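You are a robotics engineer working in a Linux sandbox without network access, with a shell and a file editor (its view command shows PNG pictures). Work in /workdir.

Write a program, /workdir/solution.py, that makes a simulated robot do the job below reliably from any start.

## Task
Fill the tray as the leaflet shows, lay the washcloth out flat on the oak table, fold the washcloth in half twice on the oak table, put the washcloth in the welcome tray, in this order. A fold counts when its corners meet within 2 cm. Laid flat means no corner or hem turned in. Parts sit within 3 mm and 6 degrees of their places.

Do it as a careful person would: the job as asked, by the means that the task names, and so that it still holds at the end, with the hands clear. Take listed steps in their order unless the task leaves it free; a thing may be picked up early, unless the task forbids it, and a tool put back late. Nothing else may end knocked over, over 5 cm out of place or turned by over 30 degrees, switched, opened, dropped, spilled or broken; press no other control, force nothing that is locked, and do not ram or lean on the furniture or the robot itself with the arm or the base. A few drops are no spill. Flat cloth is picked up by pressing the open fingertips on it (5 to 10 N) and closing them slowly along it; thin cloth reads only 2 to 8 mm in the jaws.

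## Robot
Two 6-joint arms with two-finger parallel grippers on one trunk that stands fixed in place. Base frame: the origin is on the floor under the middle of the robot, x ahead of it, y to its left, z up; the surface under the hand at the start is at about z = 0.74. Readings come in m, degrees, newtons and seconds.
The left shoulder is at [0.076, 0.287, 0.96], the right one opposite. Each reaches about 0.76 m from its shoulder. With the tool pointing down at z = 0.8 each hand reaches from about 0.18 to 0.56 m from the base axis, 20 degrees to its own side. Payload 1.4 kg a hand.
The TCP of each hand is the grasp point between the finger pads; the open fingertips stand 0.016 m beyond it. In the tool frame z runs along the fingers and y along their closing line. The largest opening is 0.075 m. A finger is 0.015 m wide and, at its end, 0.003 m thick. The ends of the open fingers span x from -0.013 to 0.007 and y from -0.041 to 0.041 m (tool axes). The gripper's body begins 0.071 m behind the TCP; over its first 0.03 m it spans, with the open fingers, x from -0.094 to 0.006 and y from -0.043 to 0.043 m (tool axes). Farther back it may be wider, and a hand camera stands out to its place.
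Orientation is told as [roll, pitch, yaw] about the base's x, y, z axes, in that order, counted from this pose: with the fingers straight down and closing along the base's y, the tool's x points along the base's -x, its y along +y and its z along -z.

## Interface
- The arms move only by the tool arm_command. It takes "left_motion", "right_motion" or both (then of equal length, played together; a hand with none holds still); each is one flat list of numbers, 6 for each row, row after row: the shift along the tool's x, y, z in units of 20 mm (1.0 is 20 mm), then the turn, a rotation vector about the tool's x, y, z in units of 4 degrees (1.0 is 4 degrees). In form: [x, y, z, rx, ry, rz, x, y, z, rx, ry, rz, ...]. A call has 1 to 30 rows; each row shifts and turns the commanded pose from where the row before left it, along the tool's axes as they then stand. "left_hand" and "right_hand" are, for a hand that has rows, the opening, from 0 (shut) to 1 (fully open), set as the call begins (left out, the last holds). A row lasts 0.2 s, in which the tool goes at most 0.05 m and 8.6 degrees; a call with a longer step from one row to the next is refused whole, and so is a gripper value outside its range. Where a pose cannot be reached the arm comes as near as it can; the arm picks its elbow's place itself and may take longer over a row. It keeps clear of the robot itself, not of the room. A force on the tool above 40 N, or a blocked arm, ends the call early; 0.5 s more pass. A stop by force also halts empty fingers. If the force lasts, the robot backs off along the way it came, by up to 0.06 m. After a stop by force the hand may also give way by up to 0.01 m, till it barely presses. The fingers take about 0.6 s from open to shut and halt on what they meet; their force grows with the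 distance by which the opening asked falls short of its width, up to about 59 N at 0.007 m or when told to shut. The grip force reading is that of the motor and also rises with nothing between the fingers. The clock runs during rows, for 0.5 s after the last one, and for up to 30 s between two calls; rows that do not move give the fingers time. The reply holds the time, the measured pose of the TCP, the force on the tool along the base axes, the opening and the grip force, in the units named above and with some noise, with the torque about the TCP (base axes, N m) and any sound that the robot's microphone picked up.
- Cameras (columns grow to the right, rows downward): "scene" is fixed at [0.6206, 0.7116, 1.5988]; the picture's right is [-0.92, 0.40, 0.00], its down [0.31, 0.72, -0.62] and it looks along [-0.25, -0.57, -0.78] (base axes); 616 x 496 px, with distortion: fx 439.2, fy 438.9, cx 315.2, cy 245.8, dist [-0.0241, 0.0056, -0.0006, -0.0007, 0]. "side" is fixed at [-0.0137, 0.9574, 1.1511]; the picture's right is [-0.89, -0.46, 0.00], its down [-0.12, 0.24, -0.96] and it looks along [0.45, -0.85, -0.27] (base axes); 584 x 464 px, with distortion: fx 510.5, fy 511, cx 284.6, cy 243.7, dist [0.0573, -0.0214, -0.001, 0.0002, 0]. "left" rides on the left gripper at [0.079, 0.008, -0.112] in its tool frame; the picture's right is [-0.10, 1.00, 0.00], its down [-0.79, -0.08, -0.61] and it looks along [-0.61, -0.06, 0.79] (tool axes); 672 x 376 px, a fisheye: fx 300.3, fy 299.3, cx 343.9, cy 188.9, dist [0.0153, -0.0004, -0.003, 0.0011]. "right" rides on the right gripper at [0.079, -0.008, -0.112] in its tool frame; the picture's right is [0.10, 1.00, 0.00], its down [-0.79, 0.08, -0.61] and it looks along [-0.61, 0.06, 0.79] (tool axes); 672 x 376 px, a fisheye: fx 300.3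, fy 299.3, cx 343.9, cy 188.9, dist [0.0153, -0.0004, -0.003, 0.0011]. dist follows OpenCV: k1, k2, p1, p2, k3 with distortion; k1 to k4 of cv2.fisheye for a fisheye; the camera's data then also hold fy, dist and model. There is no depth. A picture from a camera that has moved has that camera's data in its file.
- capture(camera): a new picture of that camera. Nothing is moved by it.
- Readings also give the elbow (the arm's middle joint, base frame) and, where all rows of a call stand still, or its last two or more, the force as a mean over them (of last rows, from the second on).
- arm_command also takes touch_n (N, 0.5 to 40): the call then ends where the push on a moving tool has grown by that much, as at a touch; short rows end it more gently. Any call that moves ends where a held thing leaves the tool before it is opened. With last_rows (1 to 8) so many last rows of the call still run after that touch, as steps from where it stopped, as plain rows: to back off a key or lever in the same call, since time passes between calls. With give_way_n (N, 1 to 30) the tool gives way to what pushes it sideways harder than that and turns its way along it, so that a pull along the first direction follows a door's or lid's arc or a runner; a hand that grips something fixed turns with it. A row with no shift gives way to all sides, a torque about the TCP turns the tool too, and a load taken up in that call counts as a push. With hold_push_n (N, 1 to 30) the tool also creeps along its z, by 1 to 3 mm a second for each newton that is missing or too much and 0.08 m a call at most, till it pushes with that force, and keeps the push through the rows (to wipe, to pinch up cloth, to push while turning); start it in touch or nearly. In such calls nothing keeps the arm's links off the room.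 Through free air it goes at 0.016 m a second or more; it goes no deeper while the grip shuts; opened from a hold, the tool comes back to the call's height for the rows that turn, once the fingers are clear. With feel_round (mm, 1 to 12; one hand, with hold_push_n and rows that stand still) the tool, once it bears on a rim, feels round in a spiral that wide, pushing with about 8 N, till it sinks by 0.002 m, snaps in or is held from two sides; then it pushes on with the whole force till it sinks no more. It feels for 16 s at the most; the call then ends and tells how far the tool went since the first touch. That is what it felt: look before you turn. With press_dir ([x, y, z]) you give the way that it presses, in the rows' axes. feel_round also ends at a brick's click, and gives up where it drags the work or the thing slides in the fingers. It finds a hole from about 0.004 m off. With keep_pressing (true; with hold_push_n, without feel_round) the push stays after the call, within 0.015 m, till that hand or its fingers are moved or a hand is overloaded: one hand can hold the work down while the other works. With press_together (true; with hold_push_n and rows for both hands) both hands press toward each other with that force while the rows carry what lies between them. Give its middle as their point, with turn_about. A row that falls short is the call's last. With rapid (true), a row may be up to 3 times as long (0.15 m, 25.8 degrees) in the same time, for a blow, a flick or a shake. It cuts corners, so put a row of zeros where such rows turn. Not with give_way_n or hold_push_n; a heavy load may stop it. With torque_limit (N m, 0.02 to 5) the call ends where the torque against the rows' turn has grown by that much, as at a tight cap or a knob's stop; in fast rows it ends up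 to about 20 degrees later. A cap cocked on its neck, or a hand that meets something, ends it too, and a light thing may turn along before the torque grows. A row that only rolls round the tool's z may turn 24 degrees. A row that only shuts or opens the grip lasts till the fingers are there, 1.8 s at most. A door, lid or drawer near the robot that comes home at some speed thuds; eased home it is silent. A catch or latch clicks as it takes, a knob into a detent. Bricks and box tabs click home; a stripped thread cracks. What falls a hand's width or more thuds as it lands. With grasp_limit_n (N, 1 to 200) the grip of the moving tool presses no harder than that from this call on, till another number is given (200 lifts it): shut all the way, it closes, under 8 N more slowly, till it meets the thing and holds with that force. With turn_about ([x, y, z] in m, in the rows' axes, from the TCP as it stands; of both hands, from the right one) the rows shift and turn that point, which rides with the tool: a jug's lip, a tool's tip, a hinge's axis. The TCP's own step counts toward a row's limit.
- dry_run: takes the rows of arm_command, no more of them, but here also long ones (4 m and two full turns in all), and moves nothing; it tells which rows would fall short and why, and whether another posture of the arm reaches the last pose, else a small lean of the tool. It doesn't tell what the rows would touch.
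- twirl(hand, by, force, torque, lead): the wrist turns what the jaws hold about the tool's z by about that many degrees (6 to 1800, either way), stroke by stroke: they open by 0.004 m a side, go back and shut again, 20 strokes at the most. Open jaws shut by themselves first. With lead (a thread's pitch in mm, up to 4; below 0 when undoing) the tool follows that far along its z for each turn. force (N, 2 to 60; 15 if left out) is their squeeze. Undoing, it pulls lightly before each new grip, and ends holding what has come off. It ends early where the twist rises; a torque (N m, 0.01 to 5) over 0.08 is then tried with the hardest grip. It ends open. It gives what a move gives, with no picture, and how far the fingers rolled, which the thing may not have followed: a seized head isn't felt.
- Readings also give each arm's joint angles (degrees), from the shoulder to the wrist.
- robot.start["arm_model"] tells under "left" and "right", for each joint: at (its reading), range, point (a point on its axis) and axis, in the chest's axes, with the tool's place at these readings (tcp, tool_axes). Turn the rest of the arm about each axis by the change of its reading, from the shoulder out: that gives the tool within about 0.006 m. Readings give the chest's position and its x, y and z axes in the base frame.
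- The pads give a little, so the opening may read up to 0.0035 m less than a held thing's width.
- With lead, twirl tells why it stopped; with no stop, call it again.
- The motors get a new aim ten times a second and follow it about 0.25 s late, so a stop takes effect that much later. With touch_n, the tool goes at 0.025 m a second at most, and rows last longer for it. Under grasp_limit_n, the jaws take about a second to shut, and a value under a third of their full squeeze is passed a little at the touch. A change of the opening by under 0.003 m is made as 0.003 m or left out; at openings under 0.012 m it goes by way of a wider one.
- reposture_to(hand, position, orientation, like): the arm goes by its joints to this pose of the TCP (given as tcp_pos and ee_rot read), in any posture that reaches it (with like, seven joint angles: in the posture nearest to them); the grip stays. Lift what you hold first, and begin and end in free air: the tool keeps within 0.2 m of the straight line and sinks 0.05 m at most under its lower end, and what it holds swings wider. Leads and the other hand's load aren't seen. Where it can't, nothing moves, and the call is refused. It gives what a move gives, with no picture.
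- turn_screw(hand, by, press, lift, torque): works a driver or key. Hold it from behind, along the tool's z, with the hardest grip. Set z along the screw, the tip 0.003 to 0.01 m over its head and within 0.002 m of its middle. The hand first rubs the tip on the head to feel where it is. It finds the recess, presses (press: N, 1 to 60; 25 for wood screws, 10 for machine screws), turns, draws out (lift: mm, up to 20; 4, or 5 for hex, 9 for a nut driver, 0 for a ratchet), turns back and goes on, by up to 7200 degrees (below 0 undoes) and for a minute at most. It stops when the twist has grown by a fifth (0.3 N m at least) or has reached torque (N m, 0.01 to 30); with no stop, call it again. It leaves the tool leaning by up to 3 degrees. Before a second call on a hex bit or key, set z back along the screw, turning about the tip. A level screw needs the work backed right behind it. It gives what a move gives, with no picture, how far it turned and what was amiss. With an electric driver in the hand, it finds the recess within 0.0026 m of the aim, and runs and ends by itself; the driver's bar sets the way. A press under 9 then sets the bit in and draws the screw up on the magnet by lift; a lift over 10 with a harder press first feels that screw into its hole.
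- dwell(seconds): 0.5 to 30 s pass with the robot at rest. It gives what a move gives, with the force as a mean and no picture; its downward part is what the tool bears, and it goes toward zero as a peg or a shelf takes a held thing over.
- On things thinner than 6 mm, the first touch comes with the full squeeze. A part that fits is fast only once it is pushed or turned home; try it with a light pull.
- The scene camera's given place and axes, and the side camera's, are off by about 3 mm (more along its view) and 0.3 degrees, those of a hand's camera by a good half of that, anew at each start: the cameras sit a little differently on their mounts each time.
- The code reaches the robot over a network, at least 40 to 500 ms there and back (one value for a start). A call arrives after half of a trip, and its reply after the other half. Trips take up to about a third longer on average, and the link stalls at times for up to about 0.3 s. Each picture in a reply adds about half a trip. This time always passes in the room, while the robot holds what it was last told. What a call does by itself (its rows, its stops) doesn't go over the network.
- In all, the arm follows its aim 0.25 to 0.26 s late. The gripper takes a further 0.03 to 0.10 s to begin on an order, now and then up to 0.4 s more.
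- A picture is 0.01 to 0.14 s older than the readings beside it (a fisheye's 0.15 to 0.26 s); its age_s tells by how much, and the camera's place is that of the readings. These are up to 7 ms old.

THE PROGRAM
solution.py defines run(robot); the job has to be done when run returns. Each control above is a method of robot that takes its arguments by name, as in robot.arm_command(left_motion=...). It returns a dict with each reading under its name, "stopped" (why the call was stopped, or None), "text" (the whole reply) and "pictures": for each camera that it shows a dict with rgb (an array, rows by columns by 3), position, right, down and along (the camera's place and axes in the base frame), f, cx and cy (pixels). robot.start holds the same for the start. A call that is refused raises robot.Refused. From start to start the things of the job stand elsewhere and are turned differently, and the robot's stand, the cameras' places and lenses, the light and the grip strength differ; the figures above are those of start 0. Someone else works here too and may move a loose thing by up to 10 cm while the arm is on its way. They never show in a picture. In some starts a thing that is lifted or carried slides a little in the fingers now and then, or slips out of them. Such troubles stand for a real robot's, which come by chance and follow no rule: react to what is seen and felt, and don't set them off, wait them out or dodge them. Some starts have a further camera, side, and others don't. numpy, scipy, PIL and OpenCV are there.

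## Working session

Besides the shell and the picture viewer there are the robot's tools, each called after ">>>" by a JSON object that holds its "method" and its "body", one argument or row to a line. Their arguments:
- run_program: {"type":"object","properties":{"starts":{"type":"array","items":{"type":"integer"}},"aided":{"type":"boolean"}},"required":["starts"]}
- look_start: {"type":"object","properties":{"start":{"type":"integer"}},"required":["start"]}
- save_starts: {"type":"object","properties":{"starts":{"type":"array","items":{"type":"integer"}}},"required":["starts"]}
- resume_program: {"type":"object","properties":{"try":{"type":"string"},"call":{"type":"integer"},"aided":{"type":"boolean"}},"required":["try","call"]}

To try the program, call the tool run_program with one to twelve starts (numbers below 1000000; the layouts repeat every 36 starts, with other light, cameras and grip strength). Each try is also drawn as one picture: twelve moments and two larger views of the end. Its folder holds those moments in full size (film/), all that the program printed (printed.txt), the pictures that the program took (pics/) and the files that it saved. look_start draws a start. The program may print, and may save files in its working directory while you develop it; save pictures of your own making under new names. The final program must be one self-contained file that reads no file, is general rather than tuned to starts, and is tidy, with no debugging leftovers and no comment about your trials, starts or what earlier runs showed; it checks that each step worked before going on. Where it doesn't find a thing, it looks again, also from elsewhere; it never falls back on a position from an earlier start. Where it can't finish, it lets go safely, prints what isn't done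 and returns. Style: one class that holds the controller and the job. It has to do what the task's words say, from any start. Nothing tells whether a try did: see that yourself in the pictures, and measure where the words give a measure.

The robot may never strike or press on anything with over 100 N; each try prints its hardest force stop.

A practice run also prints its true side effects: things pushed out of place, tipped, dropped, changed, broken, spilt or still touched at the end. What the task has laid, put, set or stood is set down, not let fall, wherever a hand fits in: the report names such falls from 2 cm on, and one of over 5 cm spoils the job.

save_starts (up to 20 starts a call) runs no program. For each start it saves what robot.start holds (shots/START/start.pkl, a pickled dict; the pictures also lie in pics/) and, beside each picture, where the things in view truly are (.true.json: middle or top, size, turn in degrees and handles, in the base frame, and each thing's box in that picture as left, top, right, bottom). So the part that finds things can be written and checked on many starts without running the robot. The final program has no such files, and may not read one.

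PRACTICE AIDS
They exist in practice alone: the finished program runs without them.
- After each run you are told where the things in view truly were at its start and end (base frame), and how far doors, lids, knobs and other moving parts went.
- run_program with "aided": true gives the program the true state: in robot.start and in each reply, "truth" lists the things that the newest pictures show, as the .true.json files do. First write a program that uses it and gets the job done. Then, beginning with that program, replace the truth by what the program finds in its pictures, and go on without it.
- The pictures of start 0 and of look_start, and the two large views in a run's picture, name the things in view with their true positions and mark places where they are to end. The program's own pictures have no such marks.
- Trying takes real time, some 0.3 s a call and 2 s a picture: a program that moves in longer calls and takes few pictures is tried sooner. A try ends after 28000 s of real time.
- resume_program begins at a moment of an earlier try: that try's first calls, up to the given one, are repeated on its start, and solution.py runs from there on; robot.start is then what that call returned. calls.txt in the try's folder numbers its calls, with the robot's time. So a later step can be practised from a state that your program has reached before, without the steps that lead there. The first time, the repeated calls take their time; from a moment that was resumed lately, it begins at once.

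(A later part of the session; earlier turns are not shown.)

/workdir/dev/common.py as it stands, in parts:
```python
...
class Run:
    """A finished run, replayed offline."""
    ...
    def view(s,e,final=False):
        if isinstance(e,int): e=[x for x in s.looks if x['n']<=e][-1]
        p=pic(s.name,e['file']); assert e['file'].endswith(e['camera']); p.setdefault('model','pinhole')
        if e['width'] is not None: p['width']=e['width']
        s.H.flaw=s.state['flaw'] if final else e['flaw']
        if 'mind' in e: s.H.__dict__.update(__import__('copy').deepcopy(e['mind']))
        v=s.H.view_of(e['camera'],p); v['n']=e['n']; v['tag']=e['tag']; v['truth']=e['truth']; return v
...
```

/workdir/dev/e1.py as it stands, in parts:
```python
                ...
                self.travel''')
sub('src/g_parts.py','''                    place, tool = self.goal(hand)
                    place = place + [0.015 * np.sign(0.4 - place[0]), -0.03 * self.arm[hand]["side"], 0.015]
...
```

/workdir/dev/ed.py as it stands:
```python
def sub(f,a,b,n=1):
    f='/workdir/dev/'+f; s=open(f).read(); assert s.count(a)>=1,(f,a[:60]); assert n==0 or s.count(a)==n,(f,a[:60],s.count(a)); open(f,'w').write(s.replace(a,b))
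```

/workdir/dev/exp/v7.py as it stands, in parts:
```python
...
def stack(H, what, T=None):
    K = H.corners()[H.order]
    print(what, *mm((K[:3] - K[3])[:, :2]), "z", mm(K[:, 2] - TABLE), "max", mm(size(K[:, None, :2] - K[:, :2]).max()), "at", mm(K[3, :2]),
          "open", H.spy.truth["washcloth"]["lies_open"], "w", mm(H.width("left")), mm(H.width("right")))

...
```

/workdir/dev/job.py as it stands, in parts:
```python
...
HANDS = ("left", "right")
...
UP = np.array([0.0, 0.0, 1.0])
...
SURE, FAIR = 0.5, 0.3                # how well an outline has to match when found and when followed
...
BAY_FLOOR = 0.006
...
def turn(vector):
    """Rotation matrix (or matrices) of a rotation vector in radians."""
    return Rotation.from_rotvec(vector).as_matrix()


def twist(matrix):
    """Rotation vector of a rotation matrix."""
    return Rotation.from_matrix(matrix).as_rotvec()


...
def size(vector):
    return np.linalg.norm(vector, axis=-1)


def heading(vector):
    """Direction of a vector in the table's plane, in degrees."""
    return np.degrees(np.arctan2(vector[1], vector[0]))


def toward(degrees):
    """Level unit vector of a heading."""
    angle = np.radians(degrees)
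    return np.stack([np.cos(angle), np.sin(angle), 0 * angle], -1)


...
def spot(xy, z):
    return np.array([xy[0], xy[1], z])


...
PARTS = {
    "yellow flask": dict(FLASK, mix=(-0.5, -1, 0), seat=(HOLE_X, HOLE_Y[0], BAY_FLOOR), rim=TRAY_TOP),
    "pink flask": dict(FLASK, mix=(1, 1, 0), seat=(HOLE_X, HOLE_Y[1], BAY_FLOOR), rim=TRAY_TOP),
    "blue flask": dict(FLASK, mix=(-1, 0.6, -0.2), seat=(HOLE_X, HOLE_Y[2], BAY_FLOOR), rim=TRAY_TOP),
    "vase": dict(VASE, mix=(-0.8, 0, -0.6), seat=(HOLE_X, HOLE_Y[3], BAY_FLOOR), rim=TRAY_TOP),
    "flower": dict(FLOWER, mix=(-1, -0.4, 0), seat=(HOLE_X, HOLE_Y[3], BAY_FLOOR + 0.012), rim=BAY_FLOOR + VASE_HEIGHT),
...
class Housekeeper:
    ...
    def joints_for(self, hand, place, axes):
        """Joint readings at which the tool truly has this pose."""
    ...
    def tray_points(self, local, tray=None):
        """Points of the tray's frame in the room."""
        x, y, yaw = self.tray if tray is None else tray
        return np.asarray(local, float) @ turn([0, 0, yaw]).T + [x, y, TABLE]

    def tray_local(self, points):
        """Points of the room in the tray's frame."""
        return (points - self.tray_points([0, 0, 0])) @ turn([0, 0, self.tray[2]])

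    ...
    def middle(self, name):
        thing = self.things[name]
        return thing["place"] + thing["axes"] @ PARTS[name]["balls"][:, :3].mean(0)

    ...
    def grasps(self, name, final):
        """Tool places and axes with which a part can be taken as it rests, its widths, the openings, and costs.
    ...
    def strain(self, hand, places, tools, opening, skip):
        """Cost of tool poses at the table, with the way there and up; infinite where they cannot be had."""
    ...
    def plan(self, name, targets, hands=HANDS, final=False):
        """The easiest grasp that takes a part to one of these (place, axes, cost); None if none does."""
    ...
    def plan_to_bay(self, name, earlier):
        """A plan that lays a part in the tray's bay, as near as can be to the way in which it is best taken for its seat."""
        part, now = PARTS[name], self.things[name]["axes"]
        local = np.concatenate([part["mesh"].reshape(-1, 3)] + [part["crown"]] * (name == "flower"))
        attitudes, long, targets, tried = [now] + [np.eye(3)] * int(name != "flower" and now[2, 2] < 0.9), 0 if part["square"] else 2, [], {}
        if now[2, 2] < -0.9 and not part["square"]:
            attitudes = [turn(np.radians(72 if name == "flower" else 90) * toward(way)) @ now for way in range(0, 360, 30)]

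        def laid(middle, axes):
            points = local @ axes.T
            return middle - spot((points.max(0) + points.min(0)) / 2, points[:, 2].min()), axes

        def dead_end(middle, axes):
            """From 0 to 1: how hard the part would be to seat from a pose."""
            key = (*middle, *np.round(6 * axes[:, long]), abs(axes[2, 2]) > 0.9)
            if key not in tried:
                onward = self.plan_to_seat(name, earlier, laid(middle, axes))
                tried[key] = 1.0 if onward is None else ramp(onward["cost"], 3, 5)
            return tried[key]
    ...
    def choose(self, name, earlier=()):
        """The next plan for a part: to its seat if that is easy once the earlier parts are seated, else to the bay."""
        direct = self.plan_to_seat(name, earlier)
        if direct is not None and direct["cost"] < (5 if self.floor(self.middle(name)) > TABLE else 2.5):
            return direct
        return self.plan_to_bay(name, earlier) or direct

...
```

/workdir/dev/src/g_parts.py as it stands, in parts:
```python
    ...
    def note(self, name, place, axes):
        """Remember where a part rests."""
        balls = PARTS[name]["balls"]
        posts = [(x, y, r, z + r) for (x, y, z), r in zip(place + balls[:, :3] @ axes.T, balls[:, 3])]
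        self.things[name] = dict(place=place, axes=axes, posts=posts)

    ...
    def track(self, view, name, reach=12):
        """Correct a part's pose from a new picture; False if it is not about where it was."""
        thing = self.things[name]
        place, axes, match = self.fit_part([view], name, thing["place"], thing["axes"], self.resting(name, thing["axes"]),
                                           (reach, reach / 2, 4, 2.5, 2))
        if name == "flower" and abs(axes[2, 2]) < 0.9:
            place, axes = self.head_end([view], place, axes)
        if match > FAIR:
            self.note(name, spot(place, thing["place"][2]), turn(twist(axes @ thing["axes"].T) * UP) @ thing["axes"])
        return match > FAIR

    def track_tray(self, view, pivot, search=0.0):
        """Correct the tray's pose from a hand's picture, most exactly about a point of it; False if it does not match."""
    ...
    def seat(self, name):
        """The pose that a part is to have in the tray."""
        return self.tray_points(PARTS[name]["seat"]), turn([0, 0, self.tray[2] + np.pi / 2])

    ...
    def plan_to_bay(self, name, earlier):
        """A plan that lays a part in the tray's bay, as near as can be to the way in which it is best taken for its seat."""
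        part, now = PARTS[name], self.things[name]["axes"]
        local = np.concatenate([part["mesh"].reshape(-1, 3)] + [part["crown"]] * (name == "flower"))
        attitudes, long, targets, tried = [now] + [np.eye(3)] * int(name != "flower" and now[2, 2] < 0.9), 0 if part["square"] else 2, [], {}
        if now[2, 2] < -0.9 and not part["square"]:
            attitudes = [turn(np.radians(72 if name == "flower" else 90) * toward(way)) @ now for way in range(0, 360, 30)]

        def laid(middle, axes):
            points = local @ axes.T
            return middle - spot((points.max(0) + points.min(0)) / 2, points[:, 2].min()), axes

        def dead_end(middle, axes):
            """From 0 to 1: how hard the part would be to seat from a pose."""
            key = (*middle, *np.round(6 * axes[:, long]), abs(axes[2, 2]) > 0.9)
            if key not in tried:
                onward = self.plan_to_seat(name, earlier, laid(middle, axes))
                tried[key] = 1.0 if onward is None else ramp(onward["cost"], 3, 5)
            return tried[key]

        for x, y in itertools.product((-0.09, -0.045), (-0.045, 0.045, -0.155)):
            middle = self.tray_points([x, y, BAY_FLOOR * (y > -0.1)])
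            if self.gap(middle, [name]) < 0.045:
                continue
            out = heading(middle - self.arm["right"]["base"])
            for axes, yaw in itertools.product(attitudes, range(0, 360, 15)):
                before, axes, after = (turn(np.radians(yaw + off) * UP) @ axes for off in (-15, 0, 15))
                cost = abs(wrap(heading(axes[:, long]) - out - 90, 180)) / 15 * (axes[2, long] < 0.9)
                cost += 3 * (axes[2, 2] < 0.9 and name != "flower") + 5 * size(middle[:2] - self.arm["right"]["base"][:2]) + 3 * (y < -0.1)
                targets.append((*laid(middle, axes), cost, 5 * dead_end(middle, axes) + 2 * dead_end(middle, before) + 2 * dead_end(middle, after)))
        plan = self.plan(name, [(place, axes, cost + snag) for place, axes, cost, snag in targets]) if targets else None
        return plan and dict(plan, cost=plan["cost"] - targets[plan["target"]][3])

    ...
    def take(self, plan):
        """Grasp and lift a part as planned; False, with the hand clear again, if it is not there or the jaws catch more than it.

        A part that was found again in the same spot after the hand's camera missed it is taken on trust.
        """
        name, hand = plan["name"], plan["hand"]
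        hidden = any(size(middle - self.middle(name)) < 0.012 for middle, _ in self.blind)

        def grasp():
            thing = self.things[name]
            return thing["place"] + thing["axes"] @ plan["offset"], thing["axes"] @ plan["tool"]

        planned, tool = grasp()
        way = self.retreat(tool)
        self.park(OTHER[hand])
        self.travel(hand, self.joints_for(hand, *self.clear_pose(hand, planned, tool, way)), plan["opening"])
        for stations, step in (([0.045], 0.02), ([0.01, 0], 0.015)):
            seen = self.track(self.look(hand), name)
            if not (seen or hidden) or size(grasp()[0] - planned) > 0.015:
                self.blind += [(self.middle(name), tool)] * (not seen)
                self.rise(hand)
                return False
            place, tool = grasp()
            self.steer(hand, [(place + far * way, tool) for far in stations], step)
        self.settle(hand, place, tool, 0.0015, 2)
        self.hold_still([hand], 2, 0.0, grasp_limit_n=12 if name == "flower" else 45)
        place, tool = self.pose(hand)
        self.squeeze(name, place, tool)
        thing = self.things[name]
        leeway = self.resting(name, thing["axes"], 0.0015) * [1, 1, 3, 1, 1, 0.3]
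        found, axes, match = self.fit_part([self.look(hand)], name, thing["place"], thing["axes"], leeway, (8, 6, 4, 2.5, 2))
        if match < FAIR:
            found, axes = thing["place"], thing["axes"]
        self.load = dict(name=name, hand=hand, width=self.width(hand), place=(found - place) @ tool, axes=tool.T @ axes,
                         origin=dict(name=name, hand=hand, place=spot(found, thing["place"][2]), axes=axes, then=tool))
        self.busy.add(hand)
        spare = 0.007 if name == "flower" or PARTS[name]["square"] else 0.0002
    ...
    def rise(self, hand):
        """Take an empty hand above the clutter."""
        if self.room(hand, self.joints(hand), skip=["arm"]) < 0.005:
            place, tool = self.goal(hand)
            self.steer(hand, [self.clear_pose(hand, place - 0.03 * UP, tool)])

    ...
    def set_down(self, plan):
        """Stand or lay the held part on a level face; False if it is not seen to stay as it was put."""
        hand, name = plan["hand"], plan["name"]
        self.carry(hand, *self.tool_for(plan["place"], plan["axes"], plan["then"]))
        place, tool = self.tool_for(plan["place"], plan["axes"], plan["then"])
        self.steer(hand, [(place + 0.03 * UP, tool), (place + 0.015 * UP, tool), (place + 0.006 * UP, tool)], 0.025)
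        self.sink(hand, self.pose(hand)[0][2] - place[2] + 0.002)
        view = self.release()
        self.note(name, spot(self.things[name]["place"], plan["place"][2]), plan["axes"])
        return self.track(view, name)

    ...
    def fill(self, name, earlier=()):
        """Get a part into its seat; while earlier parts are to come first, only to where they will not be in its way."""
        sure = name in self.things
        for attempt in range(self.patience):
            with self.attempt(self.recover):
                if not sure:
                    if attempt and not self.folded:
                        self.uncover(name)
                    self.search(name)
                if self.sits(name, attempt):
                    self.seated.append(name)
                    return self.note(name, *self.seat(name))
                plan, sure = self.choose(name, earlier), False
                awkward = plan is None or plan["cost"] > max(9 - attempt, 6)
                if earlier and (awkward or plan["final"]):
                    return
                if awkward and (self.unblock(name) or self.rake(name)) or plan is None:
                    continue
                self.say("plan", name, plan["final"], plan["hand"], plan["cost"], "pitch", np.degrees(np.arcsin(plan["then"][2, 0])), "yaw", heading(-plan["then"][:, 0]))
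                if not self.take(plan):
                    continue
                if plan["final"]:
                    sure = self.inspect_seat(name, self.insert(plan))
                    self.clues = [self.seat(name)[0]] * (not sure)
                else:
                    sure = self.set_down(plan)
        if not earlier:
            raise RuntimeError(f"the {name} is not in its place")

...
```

View /workdir/v/a.png

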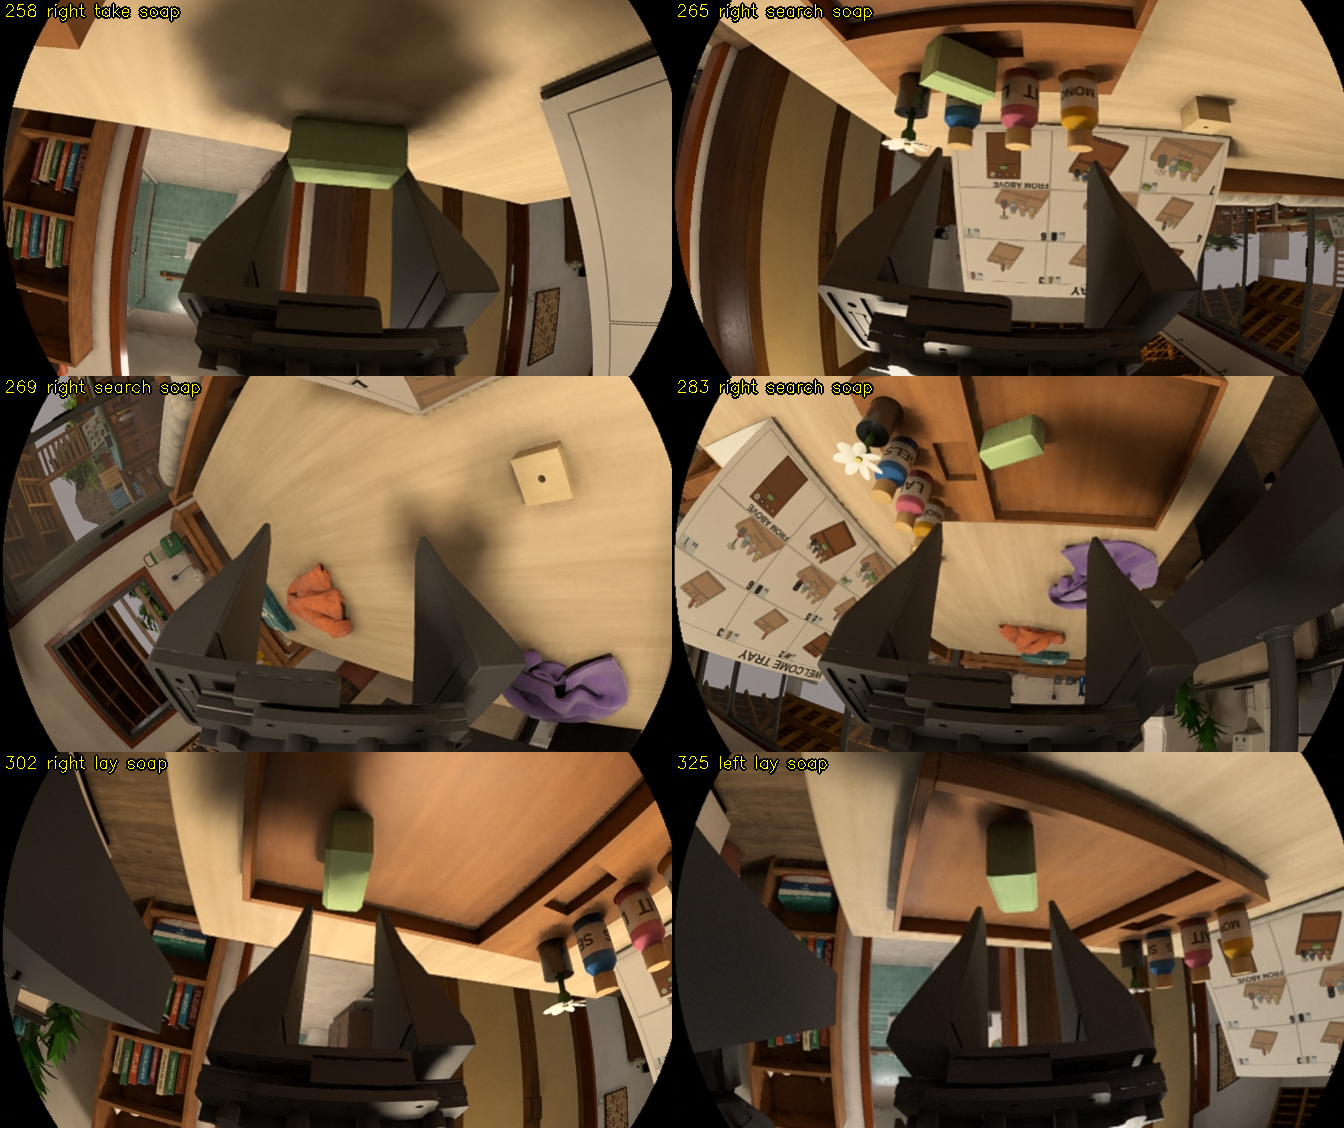

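```bash
cd /workdir/dev; python3 - <<'E'
from common import *
R=Run('075_start409')
for e in R.log:
    if 256<=e['n']<=263:
        r=e.get('reply') or {}
        print(e['n'],e['kind'],{k:v for k,v in r.items() if k in('stopped','right_gripper_width','right_tcp_pos','right_ft_force')}, [ (t['name'],np.round(t.get('middle',t.get('top')),3).tolist()) for t in (e.get('truth') or []) if 'soap' in t['name']])
E
```

```text
Traceback (most recent call last):
  File "<stdin>", line 6, in <module>
TypeError: string indices must be integers, not 'str'
```

```bash
cd /workdir/dev; cp -r src src_ctx19a; cat ed.py; cat t136.py; python3 - <<'E'
from ed import sub
sub('src/g_parts.py','''            attitudes = [turn(np.radians(72 if name == "flower" else 90) * toward(way)) @ now for way in range(0, 360, 30)]
''','''            attitudes = [turn(np.radians(72 if name == "flower" else 90) * toward(way)) @ now for way in range(0, 360, 30)]
        if part["square"] and abs(now[2, 2]) < 0.5:
            tipped = [turn(np.radians(tilt) * np.cross(now[:, 2], UP)) @ now for tilt in (66, -66)]
            attitudes = [now, tipped[0], tipped[1] * [1, -1, -1]]
''')
E
python3 build.py >/dev/null; cat > t151.py <<'E'
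from common import *
import job as jb, sys, time
from job import *
R=Run(sys.argv[1]); H=R.H; name=sys.argv[3]
for n in map(int,sys.argv[2].split(',')):
    v=R.view(n); t=time.time()
    if name not in H.things: print(n,'unknown'); continue
    p=H.choose(name)
    print(n,H.things[name]['axes'][2],H.tray_local(H.middle(name)), p and (p['final'],p['hand'],round(p['cost'],2),p['axes'][2],H.tray_local(p['place']),'pitch',np.degrees(np.arcsin((H.things[name]['axes']@p['tool'])[2,0])),np.degrees(np.arcsin(p['then'][2,0])),p['width']),round(time.time()-t,1))
E
python3 t151.py 075_start409 285,307,328,349 soap
```

```text
def sub(f,a,b,n=1):
    f='/workdir/dev/'+f; s=open(f).read(); assert s.count(a)>=1,(f,a[:60]); assert n==0 or s.count(a)==n,(f,a[:60],s.count(a)); open(f,'w').write(s.replace(a,b))
from common import *
import job as jb, sys, time
from job import *
for run,n,name in (('073_start374',70,'flower'),('073_start374',502,'flower'),('073_start374',39,'soap'),('073_start374',228,'vase'),('073_start373',46,'flower')):
    R=Run(run); H=R.H; R.view(n); t=time.time()
    p=H.choose(name,ORDER[:ORDER.index(name)])
    print(run,name,p['final'],p['hand'],'%.1f'%p['cost'],H.tray_local(p['place']),'%d'%heading(p['axes'][:,2 if name!='soap' else 0]),'%.1fs'%(time.time()-t))
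285 [ 0.002  1.    -0.001] [ 0.015 -0.025  0.024] (False, 'right', np.float64(4.6), array([ 0.002,  1.   , -0.001]), array([-0.078, -0.043,  0.022]), 'pitch', np.float64(-25.0), np.float64(-25.0), np.float64(0.024)) 6.6
307 [ 0.002  1.    -0.001] [-0.086 -0.046  0.022] (False, 'left', np.float64(4.69), array([ 0.002,  1.   , -0.001]), array([-0.079,  0.05 ,  0.022]), 'pitch', np.float64(-39.99999999999999), np.float64(-39.999999999999986), np.float64(0.024)) 9.2
328 [ 0.002  1.    -0.001] [-0.082  0.045  0.022] (False, 'left', np.float64(4.58), array([ 0.002,  1.   , -0.001]), array([-0.08 ,  0.051,  0.022]), 'pitch', np.float64(-25.0), np.float64(-25.0), np.float64(0.024)) 9.1
349 [ 0.002  1.    -0.001] [-0.083  0.046  0.022] (False, 'left', np.float64(4.63), array([ 0.002,  1.   , -0.001]), array([-0.08 ,  0.051,  0.022]), 'pitch', np.float64(-24.999999999999993), np.float64(-24.999999999999993), np.float64(0.024)) 9.2
```

```bash
cd /workdir/dev; cat > t152.py <<'E'
from common import *
import job as jb, sys, time
from job import *
R=Run('075_start409'); H=R.H; name='soap'
for n in (285,307,328):
    v=R.view(n)
    now=H.things[name]['axes']
    P,T,W,O,C=H.grasps(name,False)
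    for hand in HANDS:
        c=C+H.strain(hand,P,T,O,[name]); ok=np.isfinite(c)&(W>0.04)
        print(n,hand,'long grasps',sorted({(int(round(np.degrees(np.arcsin(t[2,0])))),int(heading(t[:,1])),round(float(x),1)) for t,x in zip(T[ok],c[ok])})[::3][:30])
    local=PARTS[name]['mesh'].reshape(-1,3)
    for tilt in (45,55,66,-45,-55,-66):
        tg=[]
        for x,y in itertools.product((-0.09,-0.045),(-0.045,0.045,-0.155)):
            m=H.tray_points([x,y,BAY_FLOOR*(y>-.1)])
            for yaw in range(0,360,15):
                a=turn(np.radians(yaw)*UP)@turn(np.radians(tilt)*np.cross(now[:,2],UP))@now
                pts=local@a.T; tg.append((m-spot((pts.max(0)+pts.min(0))/2,pts[:,2].min()),a,0))
        p=H.plan(name,tg)
        print('   ',tilt,p and (p['hand'],round(p['cost'],2),H.tray_local(p['place']),round(np.degrees(np.arcsin((now@p['tool'])[2,0]))),round(np.degrees(np.arcsin(p['then'][2,0]))),p['width']))
E
python3 t152.py
```

```text
285 left long grasps []
285 right long grasps [(-20, 45, 1.8), (-5, -145, 2.3)]
    45 ('right', np.float64(0.66), array([-0.082, -0.152,  0.01 ]), -25, -17, np.float64(0.024))
    55 ('right', np.float64(3.06), array([-0.042, -0.149,  0.008]), -15, -26, np.float64(0.024))
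    66 None
    -45 ('right', np.float64(0.67), array([-0.097, -0.04 ,  0.033]), -25, -17, np.float64(0.024))
    -55 ('right', np.float64(1.87), array([-0.094, -0.15 ,  0.027]), -20, 31, np.float64(0.051))
    -66 None
307 left long grasps []
307 right long grasps [(-20, 123, 3.5), (-10, 90, 2.7), (-10, 123, 2.0), (-5, 101, 0.5), (0, 79, 2.1), (0, 112, 1.4), (5, 90, 1.4), (5, 123, 2.2), (10, 101, 0.8), (15, 79, 2.3), (15, 112, 1.6), (20, 90, 1.7), (20, 123, 2.4), (25, 101, 1.0), (30, 79, 2.5), (30, 112, 1.8), (35, 90, 2.0), (35, 123, 2.6), (40, 101, 2.7)]
    45 ('left', np.float64(0.48), array([-0.042, -0.037,  0.016]), -35, -24, np.float64(0.024))
    55 ('right', np.float64(1.2), array([-0.091,  0.052,  0.014]), -5, 50, np.float64(0.051))
    66 None
    -45 ('left', np.float64(0.41), array([-0.037,  0.042,  0.033]), -40, -27, np.float64(0.024))
    -55 ('right', np.float64(0.97), array([-0.04 ,  0.05 ,  0.033]), 15, -40, np.float64(0.051))
    -66 ('right', np.float64(1.1), array([-0.041,  0.048,  0.033]), 25, -41, np.float64(0.051))
328 left long grasps [(-55, -49, 5.8), (-50, -38, 3.4), (-40, -49, 2.1), (-35, -38, 2.2), (-25, -38, 2.0), (5, -82, 4.0), (10, 141, 2.7), (20, 130, 2.4), (25, 141, 2.9), (35, 130, 2.8)]
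328 right long grasps [(-40, 141, 3.1), (-25, 130, 2.0), (-20, 141, 1.8), (-15, 141, 1.9), (-10, 119, 0.5), (-5, 97, 2.0), (-5, 130, 1.3), (0, 108, 1.4), (0, 141, 2.1), (5, 119, 0.7), (10, 97, 2.3), (10, 130, 1.5), (15, 108, 1.6), (15, 141, 2.4), (20, 119, 0.9), (25, 97, 2.5), (25, 130, 1.7), (30, 108, 1.9), (30, 141, 2.6), (35, 119, 2.3)]
    45 ('left', np.float64(0.31), array([-0.043, -0.037,  0.016]), -25, -17, np.float64(0.024))
    55 ('right', np.float64(0.79), array([-0.09 , -0.162,  0.008]), -10, 45, np.float64(0.051))
    66 ('right', np.float64(1.73), array([-0.09 , -0.05 ,  0.012]), -20, 45, np.float64(0.051))
    -45 ('left', np.float64(0.3), array([-0.038, -0.049,  0.033]), -30, -21, np.float64(0.024))
    -55 ('right', np.float64(0.99), array([-0.04 ,  0.05 ,  0.033]), 15, -40, np.float64(0.051))
    -66 ('right', np.float64(1.13), array([-0.042,  0.048,  0.033]), 25, -41, np.float64(0.051))
```

```bash
cd /workdir/dev; python3 - <<'E'
from ed import sub
sub('src/g_parts.py','''            tipped = [turn(np.radians(tilt) * np.cross(now[:, 2], UP)) @ now for tilt in (66, -66)]
            attitudes = [now, tipped[0], tipped[1] * [1, -1, -1]]
''','''            attitudes = [turn(np.radians(tilt) * np.cross(now[:, 2], UP)) @ now for tilt in (0, 56, -56)]
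''')
sub('src/g_parts.py','''key = (*middle, *np.round(6 * axes[:, long]), abs(axes[2, 2]) > 0.9)''','''key = (*middle, *np.round(6 * axes[:, long]), abs(axes[2, 2]) > 0.8)''')
sub('src/g_parts.py','''cost += 3 * (axes[2, 2] < 0.9 and name != "flower")''','''cost += 3 * (abs(axes[2, 2]) < 0.8 and name != "flower")''')
sub('src/g_parts.py','''        """A plan that lays a part in the tray's bay, as near as can be to the way in which it is best taken for its seat."""''','''        """A plan that lays a part in the tray's bay, as near as can be to the way in which it is best taken for its seat.

        Soap that stands on an edge is tilted until it will settle on its face.
        """''')
sub('src/g_parts.py','''        self.note(name, spot(self.things[name]["place"], plan["place"][2]), plan["axes"])
        return self.track(view, name)''','''        self.note(name, spot(self.things[name]["place"], plan["place"][2]), plan["axes"])
        return self.track(view, name) and (name != "soap" or abs(plan["axes"][2]).max() > 0.99)''')
E
python3 build.py >/dev/null; python3 t151.py 075_start409 285,307,328,349 soap; python3 t136.py;  grep -n "" ../runs/075_start388/notes.txt | cut -c1-170 | sed -n 40,140p
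```

```text
285 [ 0.002  1.    -0.001] [ 0.015 -0.025  0.024] (False, 'right', np.float64(4.12), array([ 0.001,  0.558, -0.83 ]), array([-0.097, -0.046,  0.033]), 'pitch', np.float64(-19.999999999999996), np.float64(32.07701304734975), np.float64(0.051)) 5.0
307 [ 0.002  1.    -0.001] [-0.086 -0.046  0.022] (False, 'right', np.float64(2.76), array([ 0.001,  0.558, -0.83 ]), array([-0.039,  0.048,  0.033]), 'pitch', np.float64(29.99999999999998), np.float64(-25.999980415226933), np.float64(0.051)) 9.0
328 [ 0.002  1.    -0.001] [-0.082  0.045  0.022] (False, 'right', np.float64(3.14), array([ 0.001,  0.558, -0.83 ]), array([-0.039,  0.048,  0.033]), 'pitch', np.float64(29.999999999999993), np.float64(-25.999980415226926), np.float64(0.051)) 8.9
349 [ 0.002  1.    -0.001] [-0.083  0.046  0.022] (False, 'right', np.float64(3.19), array([ 0.001,  0.558, -0.83 ]), array([-0.039,  0.048,  0.033]), 'pitch', np.float64(29.99999999999998), np.float64(-25.99998041522693), np.float64(0.051)) 8.9
073_start374 flower False left 2.9 [-0.116  0.075  0.008] -50 3.1s
073_start374 flower False right 2.7 [-0.118  0.074  0.008] -45 4.8s
073_start374 soap False right 3.1 [-0.045 -0.045  0.006] -67 3.6s
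073_start374 vase False left 4.4 [-0.09  -0.155  0.   ] 149 1.7s
073_start373 flower False left 3.0 [-0.096 -0.011  0.008] -83 2.8s
40:[133 t=221]    true [-1. -1. 20.  0.] -> [-1. -0.  4.  0.]
41:[134 t=221] insert blue flask 0 at [ -0.5839  -0.4249 -12.07  ] 0.1724 0.9263
42:[135 t=222]    true [-1. -0.  3.  0.] -> [-1. -0.  0.  0.]
43:[135 t=222] left 0.0001539
44:[141 t=229] plan vase True right 0.8278 pitch -34.85 yaw -2.461
45:[143 t=231]   track vase True [-0.6  1.6  0. ] err [-3.4 -2.7  1.3]
46:[145 t=233]   track vase True [-0.4  1.6  0. ] err [-3.8 -1.1  1.3]
47:[152 t=244] TROUBLE the right arm was stopped on its way
48:[152 t=244] search vase
49:[180 t=326] plan vase False right 7.149 pitch -35 yaw -78.23
50:[182 t=339]   track vase True [1.1 0.9 0. ] err [-0.5 -0.7 -2.1]
51:[184 t=341]   track vase True [0.3 3.3 0. ] err [-0.2  2.6 -2.1]
52:[189 t=348] TROUBLE the right arm was stopped: stopped in row 3 (right hand): the held thing left the tool; the commanded pose is now the measured one
53:[190 t=350] search vase
54:[203 t=395]   track block True [2.5 1.8 0. ] err [ 0.1 -2.5 -0. ]
55:[203 t=395] rake vase right 0.1787 [ 0.6218 -0.1146  0.7616] [-0.07   -0.0018  0.    ]
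56:[210 t=425]   track block True [-0.6  0.6  0. ] err [-0.5 -1.9 -0. ]
57:[215 t=438] uncover vase 0.04189
58:[215 t=438] search vase
59:[241 t=529]   track block True [-2.6 -0.4  0. ] err [-3.1 -2.3 -0. ]
60:[241 t=529] rake vase right 0.1221 [ 0.5699 -0.1156  0.7631] [-0.0695 -0.0084  0.    ]
61:[246 t=551]   track block True [2.1 1.3 0. ] err [-1.  -1.1 -0. ]
62:[251 t=563] uncover vase -0.00497
63:[258 t=583] pinched [31.1]
64:[261 t=589] search vase
65:[270 t=619]   track block True [0.4 1.3 0. ] err [-0.6 -0.8 -0. ]
66:[270 t=619] rake vase right 0.06135 [ 0.4975 -0.093   0.7631] [-0.0633 -0.0298  0.    ]
67:[276 t=644]   track block True [-1.7 -1.2  0. ] err [-2.4 -2.  -0. ]
68:[283 t=658] uncover vase 0.01615
69:[283 t=658] search vase
70:[409 t=1110] inspect vase 0.2289 [-0.6166  4.4196  5.8276] 35.53
71:[409 t=1110] TROUBLE the vase is not to be seen
72:[414 t=1124] uncover vase [0.0755 0.1066 0.    ]
73:[420 t=1136] pinched [9.6]
74:[423 t=1142] search vase
75:[443 t=1198] plan vase False left 4.519 pitch -49.99 yaw -60.01
76:[446 t=1212]   track vase True [-6.3  9.1  0. ] err [-2.2  0.4 -1.4]
77:[446 t=1212] TROUBLE a straight move is beyond the left arm
78:[450 t=1221] uncover vase 0.08271
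79:[450 t=1221] search vase
80:[464 t=1259] plan vase False left 4.446 pitch -49.97 yaw -59.99
81:[466 t=1272]   track vase True [-5.8 11.1  0. ] err [-0.6  4.  -0.1]
82:[466 t=1272] TROUBLE a straight move is beyond the left arm
```

```bash
cd /workdir/dev; python3 - <<'E'
from ed import sub
sub('src/g_parts.py','''            self.note(name, spot(place, thing["place"][2]), turn(twist(axes @ thing["axes"].T) * UP) @ thing["axes"])
        return match > FAIR
''','''            self.note(name, spot(place, thing["place"][2]), turn(twist(axes @ thing["axes"].T) * UP) @ thing["axes"])
        self.things[name]["seen"] = match > FAIR
        return match > FAIR
''')
sub('src/g_parts.py','''            if not (seen or hidden) or size(grasp()[0] - planned) > 0.015:
                self.blind += [(self.middle(name), tool)] * (not seen)
                self.rise(hand)
                return False
            place, tool = grasp()
''','''            place, tool = grasp()
            slack = self.slack(hand, self.joints_for(hand, place + np.outer((0.045, 0), way), np.stack([tool, tool])))
            if not (seen or hidden) or size(place - planned) > 0.015 or slack.min() < -1:
                self.blind += [(self.middle(name), tool)] * (not seen)
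                self.rise(hand)
                return False
''')
sub('src/g_parts.py','''                if not self.take(plan):
                    continue
                if plan["final"]:''','''                if not self.take(plan):
                    sure = self.things[name].get("seen", False)
                elif plan["final"]:''')
sub('src/g_parts.py','''"""Grasp and lift a part as planned; False, with the hand clear again, if it is not there or the jaws catch more than it.''','''"""Grasp and lift a part as planned; False, with the hand clear again, if it lies otherwise or the jaws catch more than it.''')
E
cat src/h_cloth.py | sed -n 1,330p
```

```text
    # ------------------------------------------------------------------ seeing the cloth

    def footprint(self, views, middle, half, height=0.004):
        """The cloth's outline near a spot, counterclockwise in even steps, and where the pictures cut it off; None if it is not there."""
        grid = self.level_grid(np.subtract(middle[:2], half), np.add(middle[:2], half), TABLE + height, STEP)
        votes, seen = np.zeros((2,) + grid.shape[:2])
        for view in views:
            pixels = self.project(view, grid)
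            weight = self.clear(view, pixels) * unit(view["place"] - grid)[..., 2] ** 16
            votes += weight * self.sample(self.likeness(view, "cloth"), pixels)
            seen += weight
        mask = ndimage.gaussian_filter(votes / (seen + 1e-12), 0.6) > 0.5
        contours = cv2.findContours(np.uint8(ndimage.binary_closing(mask, iterations=2) | mask), cv2.RETR_EXTERNAL, cv2.CHAIN_APPROX_NONE)[0]
        contour = max(contours, key=cv2.contourArea, default=None)
        if contour is None or cv2.contourArea(contour) * STEP ** 2 < 0.001:
            return None, None
        j, i = contour[:, 0].T
        points = np.c_[ndimage.gaussian_filter1d(grid[i, j], 1, axis=0, mode="wrap"), ~ndimage.binary_erosion(seen > 1e-9, iterations=2)[i, j]]
        points = points if enclosed(points) > 0 else points[::-1]
        run = np.cumsum(size((points - np.roll(points, 1, 0))[:, :2]))
        points = self.resample(np.arange(0, run[-1], STEP), run, points, period=run[-1])
        return points[:, :3], points[:, 3] > 0

    def see_cloth(self, about, height=0.004):
        """The whole outline of the cloth, from as many pictures as it takes, beginning with these points."""
        views, places = [], [self.patch(self.site + [x, y, 0], 0.17) for x, y in ((0, 0), (0, 0.22), (0, -0.25), (0.2, 0))]
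        for _ in range(8):
            views.append(self.observe(HANDS, about, 0.34, 0, views, 0.2))
            views = [view for view in views if view is not None]
            outline, cut = self.footprint(views, self.site, 0.55, height)
            if outline is not None and not cut.any():
                self.cloth_views = views
                return outline
            if outline is not None:
                about = np.r_[self.patch(outline[cut][cut.sum() // 2], 0.06), outline[cut][::10]]
            elif places:
                about = places.pop(0)
        raise RuntimeError("the washcloth is not to be seen")

    @staticmethod
    def tips(outline, cut=None):
        """The corners of an outline: index, point, angle and inward heading."""
        count = round(0.022 / STEP)
        before, after = (heading((np.roll(outline, shift, 0) - outline).T) for shift in (count, -count))
        angle = (before - after) % 360
        sharpest = (angle == ndimage.minimum_filter1d(angle, count + 1, mode="wrap")) & (angle < 140)
        if cut is not None:
            sharpest &= ~ndimage.maximum_filter1d(cut, count + 1, mode="wrap")
        return [dict(index=k, point=outline[k], angle=angle[k], inward=after[k] + angle[k] / 2) for k in np.flatnonzero(sharpest)]

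    @staticmethod
    def between(outline, one, two):
        """The stretch of an outline from one corner to another."""
        return np.roll(outline, -one["index"], 0)[:(two["index"] - one["index"]) % len(outline) + 1]

    def hems(self, outline):
        """Pairs of corners, with how unlike the ends of one whole hem they look."""
        pairs = []
        for one, two in itertools.permutations(self.tips(outline), 2):
            arc = self.between(outline, one, two)
            if size(arc[-1] - arc[0]) > 0.1:
                courses = np.unwrap(heading((arc[10:] - arc[:-10]).T), period=360)
                dents = np.clip(-np.diff(courses[::8]), 0, None).sum()
                blunt = sum(max(tip["angle"] - 95, 0) / 20 + max(70 - tip["angle"], 0) / 60 for tip in (one, two))
                doubled = sum(size((tip["point"] - point)[:2]) < 0.05 for tip in (one, two) for point in self.doubled)
                pairs.append((abs(len(arc) * STEP - CLOTH) / 0.04 + dents / 50 + np.ptp(courses) / 100 + blunt + 1.5 * doubled, one, two))
        return sorted(pairs, key=lambda pair: pair[0])

    def square(self, outline):
        """The corners of a cloth that lies open, from the near left one on counterclockwise, and how far it is from flat."""
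        tips = [tip for tip in self.tips(outline) if tip["angle"] < 115]
        if len(tips) != 4:
            return None, np.inf
        faults = [(1 - enclosed(outline) / CLOTH ** 2) * CLOTH]
        for one, two in zip(tips, tips[1:] + tips[:1]):
            arc = self.between(outline, one, two)
            faults += [CLOTH - size(arc[-1] - arc[0]), 1.3 * abs((arc - arc[0]) @ np.cross(UP, unit(arc[-1] - arc[0]))).max()]
        corners = np.array([tip["point"] - 0.002 * toward(tip["inward"]) for tip in tips])
        return np.roll(corners, -(corners[:, 0] - corners[:, 1]).argmin(), 0), max(faults)

    def tip_again(self, view, known):
        """The point at which to pinch a corner, from a closer picture; the corner may stand up from the table."""
        tips = []
        for height in (0.006, 0.022, 0.04):
            outline, cut = self.footprint([view], known["point"], 0.09, height)
            tips += [(size((tip["point"] - known["point"])[:2]) + abs(wrap(tip["inward"] - known["inward"])) / 3000 + height / 3, tip)
                     for tip in ([] if outline is None else self.tips(outline, cut))]
        _, tip = min(tips + [(0.06, known)], key=lambda pair: pair[0])
        point = tip["point"] + 0.022 * toward(tip["inward"])
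        if tip is known and self.sample(self.likeness(view, "cloth"), self.project(view, point[None]))[0] < 0.5:
            raise RuntimeError("the washcloth's corner is not where it was")
        self.say("tip again", tip is not known, (tip["point"] - known["point"]) * 1000)
        return point

    def box(self, outline):
        """Middle, forward and leftward directions and half sizes of the rectangle round an outline."""
        middle, _, angle = cv2.minAreaRect(np.float32(outline[:, :2]))
        ahead = toward(wrap(angle, 90))
        left = np.cross(UP, ahead)
        return spot(middle, TABLE), ahead, left, np.ptp(outline @ ahead) / 2, np.ptp(outline @ left) / 2

    def hem(self, view, point, out, reach=0.035):
        """How far beyond a point the cloth ends in a level direction; None if a picture does not show it."""
        offsets = np.arange(-reach, reach, 0.001)
        lines = point + offsets[:, None, None] * out + np.linspace(-0.008, 0.008, 5)[:, None] * np.cross(UP, out)
        pixels = self.project(view, lines)
        like, free = self.sample(self.likeness(view, "cloth"), pixels) > 0.5, self.clear(view, pixels)
        ends = ndimage.binary_erosion(free, np.ones((5, 1)))[:-1] & like[:-1] & ~like[1:]
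        found = [offsets[np.flatnonzero(column)[-1]] + 0.0005 for column in ends.T if column.any()]
        return np.median(found) if len(found) > 2 else None

    def corner(self, view, guess, one, two, reach=0.035):
        """Where a picture shows the corner whose hems face these two ways; None if it does not."""
        for _ in range(2):
            for out, other in ((one, two), (two, one)):
                beyond = self.hem(view, guess - 0.025 * other, out, reach)
                if beyond is None:
                    return None
                guess = guess + beyond * out
        return guess

    def find_site(self, views):
        """Choose where the cloth is to be spread: beside the tray, just inside the table's near edge."""
        grid = self.level_grid((0.13, self.tray[1] - 0.2), (self.tray[0] - 0.12, self.tray[1] + 0.45), TABLE, STEP)
        rises, seen = np.zeros((2, len(grid) - 2))
        for view in views:
            pixels = self.project(view, grid)
            free = self.clear(view, pixels)
            bright, free = self.sample(self.tints(view), pixels)[..., 2], free[2:] & free[:-2]
            rises += (np.clip(bright[2:] - bright[:-2], -0.3, 0.3) * free).sum(1)
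            seen += free.sum(1)
        self.edge = grid[(rises / (seen + 100)).argmax() + 1, 0, 0]
        self.site = np.array([max(self.edge + 0.034, 0.235) + CLOTH / 2, max(self.tray[1] + 0.29, 0.03), TABLE])

    # ------------------------------------------------------------------ handling the cloth

    def pinches(self, hand, point, across, opening, skews=(0,)):
        """Ways to pinch at a spot with the jaws closing about along a heading, the best first."""
        side, skew, pitch = (np.ravel(axis) for axis in np.meshgrid((90, -90), skews, np.arange(-45, 41, 5)))
        out = heading(point - self.arm[hand]["base"])
        yaws = out + wrap(across + side + skew - out)
        tools = facing(yaws, pitch)
        places = spot(point, self.floor(point) + 0.004) - TIP * tools[..., 2]
        costs = np.max([self.strain(hand, places, tools, np.full(len(yaws), width), ()) for width in (opening, opening / 2, 0)], 0)
        costs += (abs(skew) + abs(pitch + 5)) / 30
        return [dict(hand=hand, point=point, yaw=yaws[k], tool=tools[k], cost=costs[k]) for k in np.argsort(costs)
                if np.isfinite(costs[k]) and point[0] - abs(tools[k, 0, 1]) * opening / 2 > self.edge - 0.002]

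    def pair(self, options, opening, apart=0.065):
        """The easiest two of these pinches, one for each hand, in which the hands keep this far apart; None if there are none."""
        best, bodies = {}, []
        for hand in HANDS:
            best[hand] = sorted(options[hand], key=lambda option: option["cost"])[:25]
            if not best[hand]:
                return None
            points, tools = (np.array([option[key] for option in best[hand]]) for key in ("point", "tool"))
            places = points - TIP * tools[..., 2]
            bodies.append(self.body(hand, np.stack([self.joints_for(hand, places + far * self.retreat(tools), tools) for far in (0, 0.1)], 1), opening))
        gaps = self.apart((bodies[0][0][:, None], bodies[0][1]), bodies[1]).min(-1)
        costs = np.add.outer(*([option["cost"] for option in best[hand]] for hand in HANDS))
        costs += np.where(gaps > apart, 2 * ramp(gaps - apart, 0.025, 0), np.inf)
        choice = np.unravel_index(costs.argmin(), costs.shape)
        return {hand: best[hand][k] for hand, k in zip(HANDS, choice)} if np.isfinite(costs.min()) else None

    def by_tips(self, hand, point, tool, ease=True):
        """The tool pose that brings the fingertips to a point."""
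        tool = self.eased(hand, point - TIP * tool[:, 2], tool) if ease else tool
        return point - TIP * tool[:, 2], tool

    @staticmethod
    def fingertips(pose):
        return pose[0] + TIP * pose[1][:, 2]

    def clearance(self, poses, width):
        """Distance between the two arms at tool poses."""
        return self.apart(*(self.body(hand, self.joints_for(hand, *poses[hand]), width) for hand in HANDS))

    def abreast(self, points, tools):
        """Tool poses that bring both hands' fingertips to points, leaning apart as far as the hands need."""
        hinge = np.cross(UP, unit(points["left"] - points["right"]))
        for lean in np.radians(range(0, 60, 8)):
            poses = {hand: self.by_tips(hand, points[hand], turn(-self.arm[hand]["side"] * lean * hinge) @ tools[hand]) for hand in HANDS}
            if self.clearance(poses, 0.02) > 0.078:
                break
        return poses

    def hover(self, grips, opening):
        """Bring hands over the spots of their pinches, and look."""
        for hand in HANDS:
            if hand not in grips:
                self.park(hand)
        for aside in np.arange(0, 0.07, 0.01):
            poses = {hand: self.clear_pose(hand, grip["point"] - TIP * grip["tool"][:, 2] - [0, aside * self.arm[hand]["side"], 0],
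                                           grip["tool"], self.retreat(grip["tool"])) for hand, grip in grips.items()}
            if len(poses) < 2 or self.clearance(poses, JAW) > 0.085:
                break
        for k, (hand, pose) in enumerate(poses.items()):
            with self.at_work(list(poses)[:k]):
                self.travel(hand, self.joints_for(hand, *pose), opening)
        return {hand: self.look(hand) for hand in grips}

    def haul(self, path, step=0.025, **options):
        """Straight moves with cloth in the jaws, through the poses of one or both hands."""
        why = self.glide({hand: [poses[hand] for poses in path] for hand in path[0]}, step, stray=0.06, **options)
        if why or min(self.width(hand) for hand in path[0]) < 0.001:
            raise RuntimeError(f"the washcloth is no longer held as it was: {why}")

    def press(self, grips, height, force):
        """Press the fingertips on the cloth; returns the tool poses at which they meet it."""
        poses = {hand: self.by_tips(hand, spot(grip["point"], self.floor(grip["point"]) + height), grip["tool"], False) for hand, grip in grips.items()}
        if self.glide({hand: [(place + 0.04 * self.retreat(tool), tool), (place + 0.012 * UP, tool)] for hand, (place, tool) in poses.items()},
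                      0.02, stray=0.03):
            raise RuntimeError("the hands cannot get down to the washcloth")
        tracks = {}
        for hand, pose in poses.items():
            q, lag = self.joints_for(hand, *pose), self.solve(hand, *self.aim[hand]) - self.joints(hand)
            down = np.linspace(self.solve(hand, *self.aim[hand]), q + 0.8 * lag, 4)[1:]
            tracks[hand] = self.within_range(hand, np.r_[down, down[-1] + np.outer((0.5, 1, 1), self.bearing(hand, q, -force * UP) - q)])
        self.play(tracks)
        for _ in range(2):
            lacking = {hand: force - self.now[hand + "_ft_force"][2] for hand in grips}
            if max(lacking.values()) > force / 2:
                self.say("press more", lacking)
                self.play({hand: self.within_range(hand, np.array([self.bearing(hand, self.solve(hand, *self.aim[hand]), -lack * UP)] * 2))
                           for hand, lack in lacking.items() if lack > force / 2})
        return poses

    def pinch(self, grips, height=0.002, least=0.001):
        """Press the open fingertips on the cloth, shut them on at least this thickness and lift a little; returns where they pressed."""
        poses = self.press(grips, height, 7.5)
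        spots = {hand: self.fingertips(self.pose(hand)) for hand in grips}
        self.hold_still(list(grips), 2, 0.0, grasp_limit_n=200)
        self.play({hand: self.joints_for(hand, place + np.outer((0, 0.008, 0.016, 0.016), UP), np.array([tool] * 4))
                   for hand, (place, tool) in poses.items()})
        self.say("pinched", [round(self.width(hand) * 1000, 1) for hand in grips])
        if min(self.width(hand) for hand in grips) < least:
            raise RuntimeError("the fingers have not caught enough of the washcloth")
        return spots

    def let_go(self, hands, opening, sweep=np.zeros(3)):
        """Open the jaws, draw them off the cloth and take the hands up; notes where they leave a corner that is doubled."""
        self.doubled = [self.pose(hand)[0] for hand in hands if self.width(hand) > 0.0062]
        self.hold_still(hands, 1, opening)
        with contextlib.suppress(RuntimeError):
            ends = {hand: self.by_tips(hand, self.fingertips(pose) + sweep, pose[1]) for hand, pose in zip(hands, map(self.goal, hands))}
            self.glide({hand: [end, self.clear_pose(hand, *end)] for hand, end in ends.items()}, 0.015, stray=0.06)
        self.withdraw(hands)

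    def abandon_cloth(self):
        """After a mishap: lower whatever part of the cloth is still held onto its site, and let go."""
        holding = [hand for hand in HANDS if 0.001 < self.width(hand) < 0.02]
        for hand in HANDS:
            if hand not in holding:
                self.hold_still([hand], 1, 0.06)
                self.withdraw([hand])
        if holding:
            points, tools = ({hand: self.goal(hand)[k] for hand in holding} for k in (0, 1))
            middle = np.mean(list(points.values()), 0)
            shift = spot(np.clip(middle - self.site, -0.08, 0.08) + self.site - middle, 0) * (middle[2] > TABLE + 0.1)
            for share in (1, 0):
                ends = {hand: spot(point + shift, self.floor(point + shift) + 0.012 + share * (point[2] - TABLE - 0.02)) for hand, point in points.items()}
                poses = self.abreast(ends, tools) if len(holding) == 2 else {hand: self.by_tips(hand, ends[hand], tools[hand]) for hand in holding}
                self.glide({hand: [pose] for hand, pose in poses.items()}, 0.02, stray=1)
            self.let_go(holding, 0.06)

    def lag(self, hand):
        """How far a hand's fingertips trail their command."""
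        return self.fingertips(self.goal(hand)) - self.fingertips(self.pose(hand))

    def span(self, pose):
        """Distance between the two hands' fingertips, as they stand or as commanded."""
        return size(self.fingertips(pose("left")) - self.fingertips(pose("right")))

    # ------------------------------------------------------------------ laying the cloth out

    def plan_spread(self, one, two):
        """The easiest way to take a hem by its two corners and bring it square before the robot; None if there is none."""
        chord, plans = heading(two["point"] - one["point"]), []
        for hands, way in ((HANDS, -1), (HANDS[::-1], 1)):
            swing, options = wrap(90 * way - chord), {}
            if abs(swing) > 110:
                continue
            for hand, tip, diagonal in zip(hands, (one, two), (45, 135)):
                options[hand] = self.pinches(hand, tip["point"] + 0.022 * toward(tip["inward"]), tip["inward"] + 90, 0.06, range(-60, 61, 15))
                out = heading(self.site + [way * 0.13, -0.125 * self.arm[hand]["side"], 0] - self.arm[hand]["base"])
                for option in options[hand]:
                    off = option["yaw"] + swing + wrap(chord + diagonal - tip["inward"]) - out
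                    option.update(tip=tip, end=out + np.clip(off, -80, 80), cost=option["cost"] + max(abs(off) - 80, 0) / 15)
            grips = self.pair(options, 0.06)
            if grips and all(self.clearance(poses, 0.02) > 0.055 for poses in self.hem_path(grips, self.hoist(grips)[:3])):
                plans.append(dict(grips=grips, way=way, cost=sum(grip["cost"] for grip in grips.values()) + abs(swing) / 90 + 3 * (way > 0)))
        return min(plans, key=lambda plan: plan["cost"], default=None)

    def hem_path(self, grips, stations):
        """The poses in which both hands carry a hem through stations: its middle, the gap between its ends, and the share of its turn."""
        askew = wrap(heading(grips["left"]["point"] - grips["right"]["point"]) - 90)
        return [self.abreast({hand: middle - self.arm[hand]["side"] * gap / 2 * toward(90 + (1 - share) * askew) for hand in HANDS},
                             {hand: facing(grip["yaw"] + share * (grip["end"] - grip["yaw"]), -10) for hand, grip in grips.items()})
                for middle, gap, share in stations]

    def hoist(self, grips):
        """The stations through which a hem goes from the table to where the cloth hangs free."""
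        left, right = (spot(grips[hand]["point"], TABLE) for hand in HANDS)
        first, top, gap = (left + right) / 2, np.array([0.38, self.site[1], TABLE]), size(left - right)
        return [(first + share * (top - first) + height * UP, gap - share * max(gap - 0.22, 0), share)
                for share, height in ((0, 0.07), (0.3, 0.16), (0.65, 0.25), (1, 0.33))]

    def spread(self, grips, way, **_):
        """Lift the cloth by two corners, pull the hem between them straight, and lay the cloth out while drawing it along."""
        for hand, view in self.hover(grips, 0.06).items():
            grips[hand]["point"] = self.tip_again(view, grips[hand]["tip"])
        self.pinch(grips)
        stations = self.hoist(grips)
        self.haul(self.hem_path(grips, stations))
        top, gap, _ = stations[-1]
        while gap < 0.42 and self.span(self.goal) - self.span(self.pose) < 0.012:
            gap += 0.02
            self.haul(self.hem_path(grips, [(top, gap, 1)]), 0.01, rest=1)
        gap = self.span(self.pose) + 0.003
        self.say("taut", gap)
        run = 0.357 if way < 0 else min(0.357, self.site[0] - 0.07)
        stations = [(self.site + [way * (0.124 - share * run), 0, height], gap, 1) for share, height in (
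            (1, 0.31), (0.93, 0.275), (0.735, 0.215), (0.37, 0.115), (0.09, 0.04), (0, 0.008))]
        self.haul(self.hem_path(grips, stations[:1]), 0.02, rest=4)
        self.haul(self.hem_path(grips, stations[1:]))
        self.let_go(HANDS, 0.06)

    def smooth(self, corners, ends):
        """Stroke two corners of the open cloth outward, so that its hems straighten; False if the hands cannot."""
```

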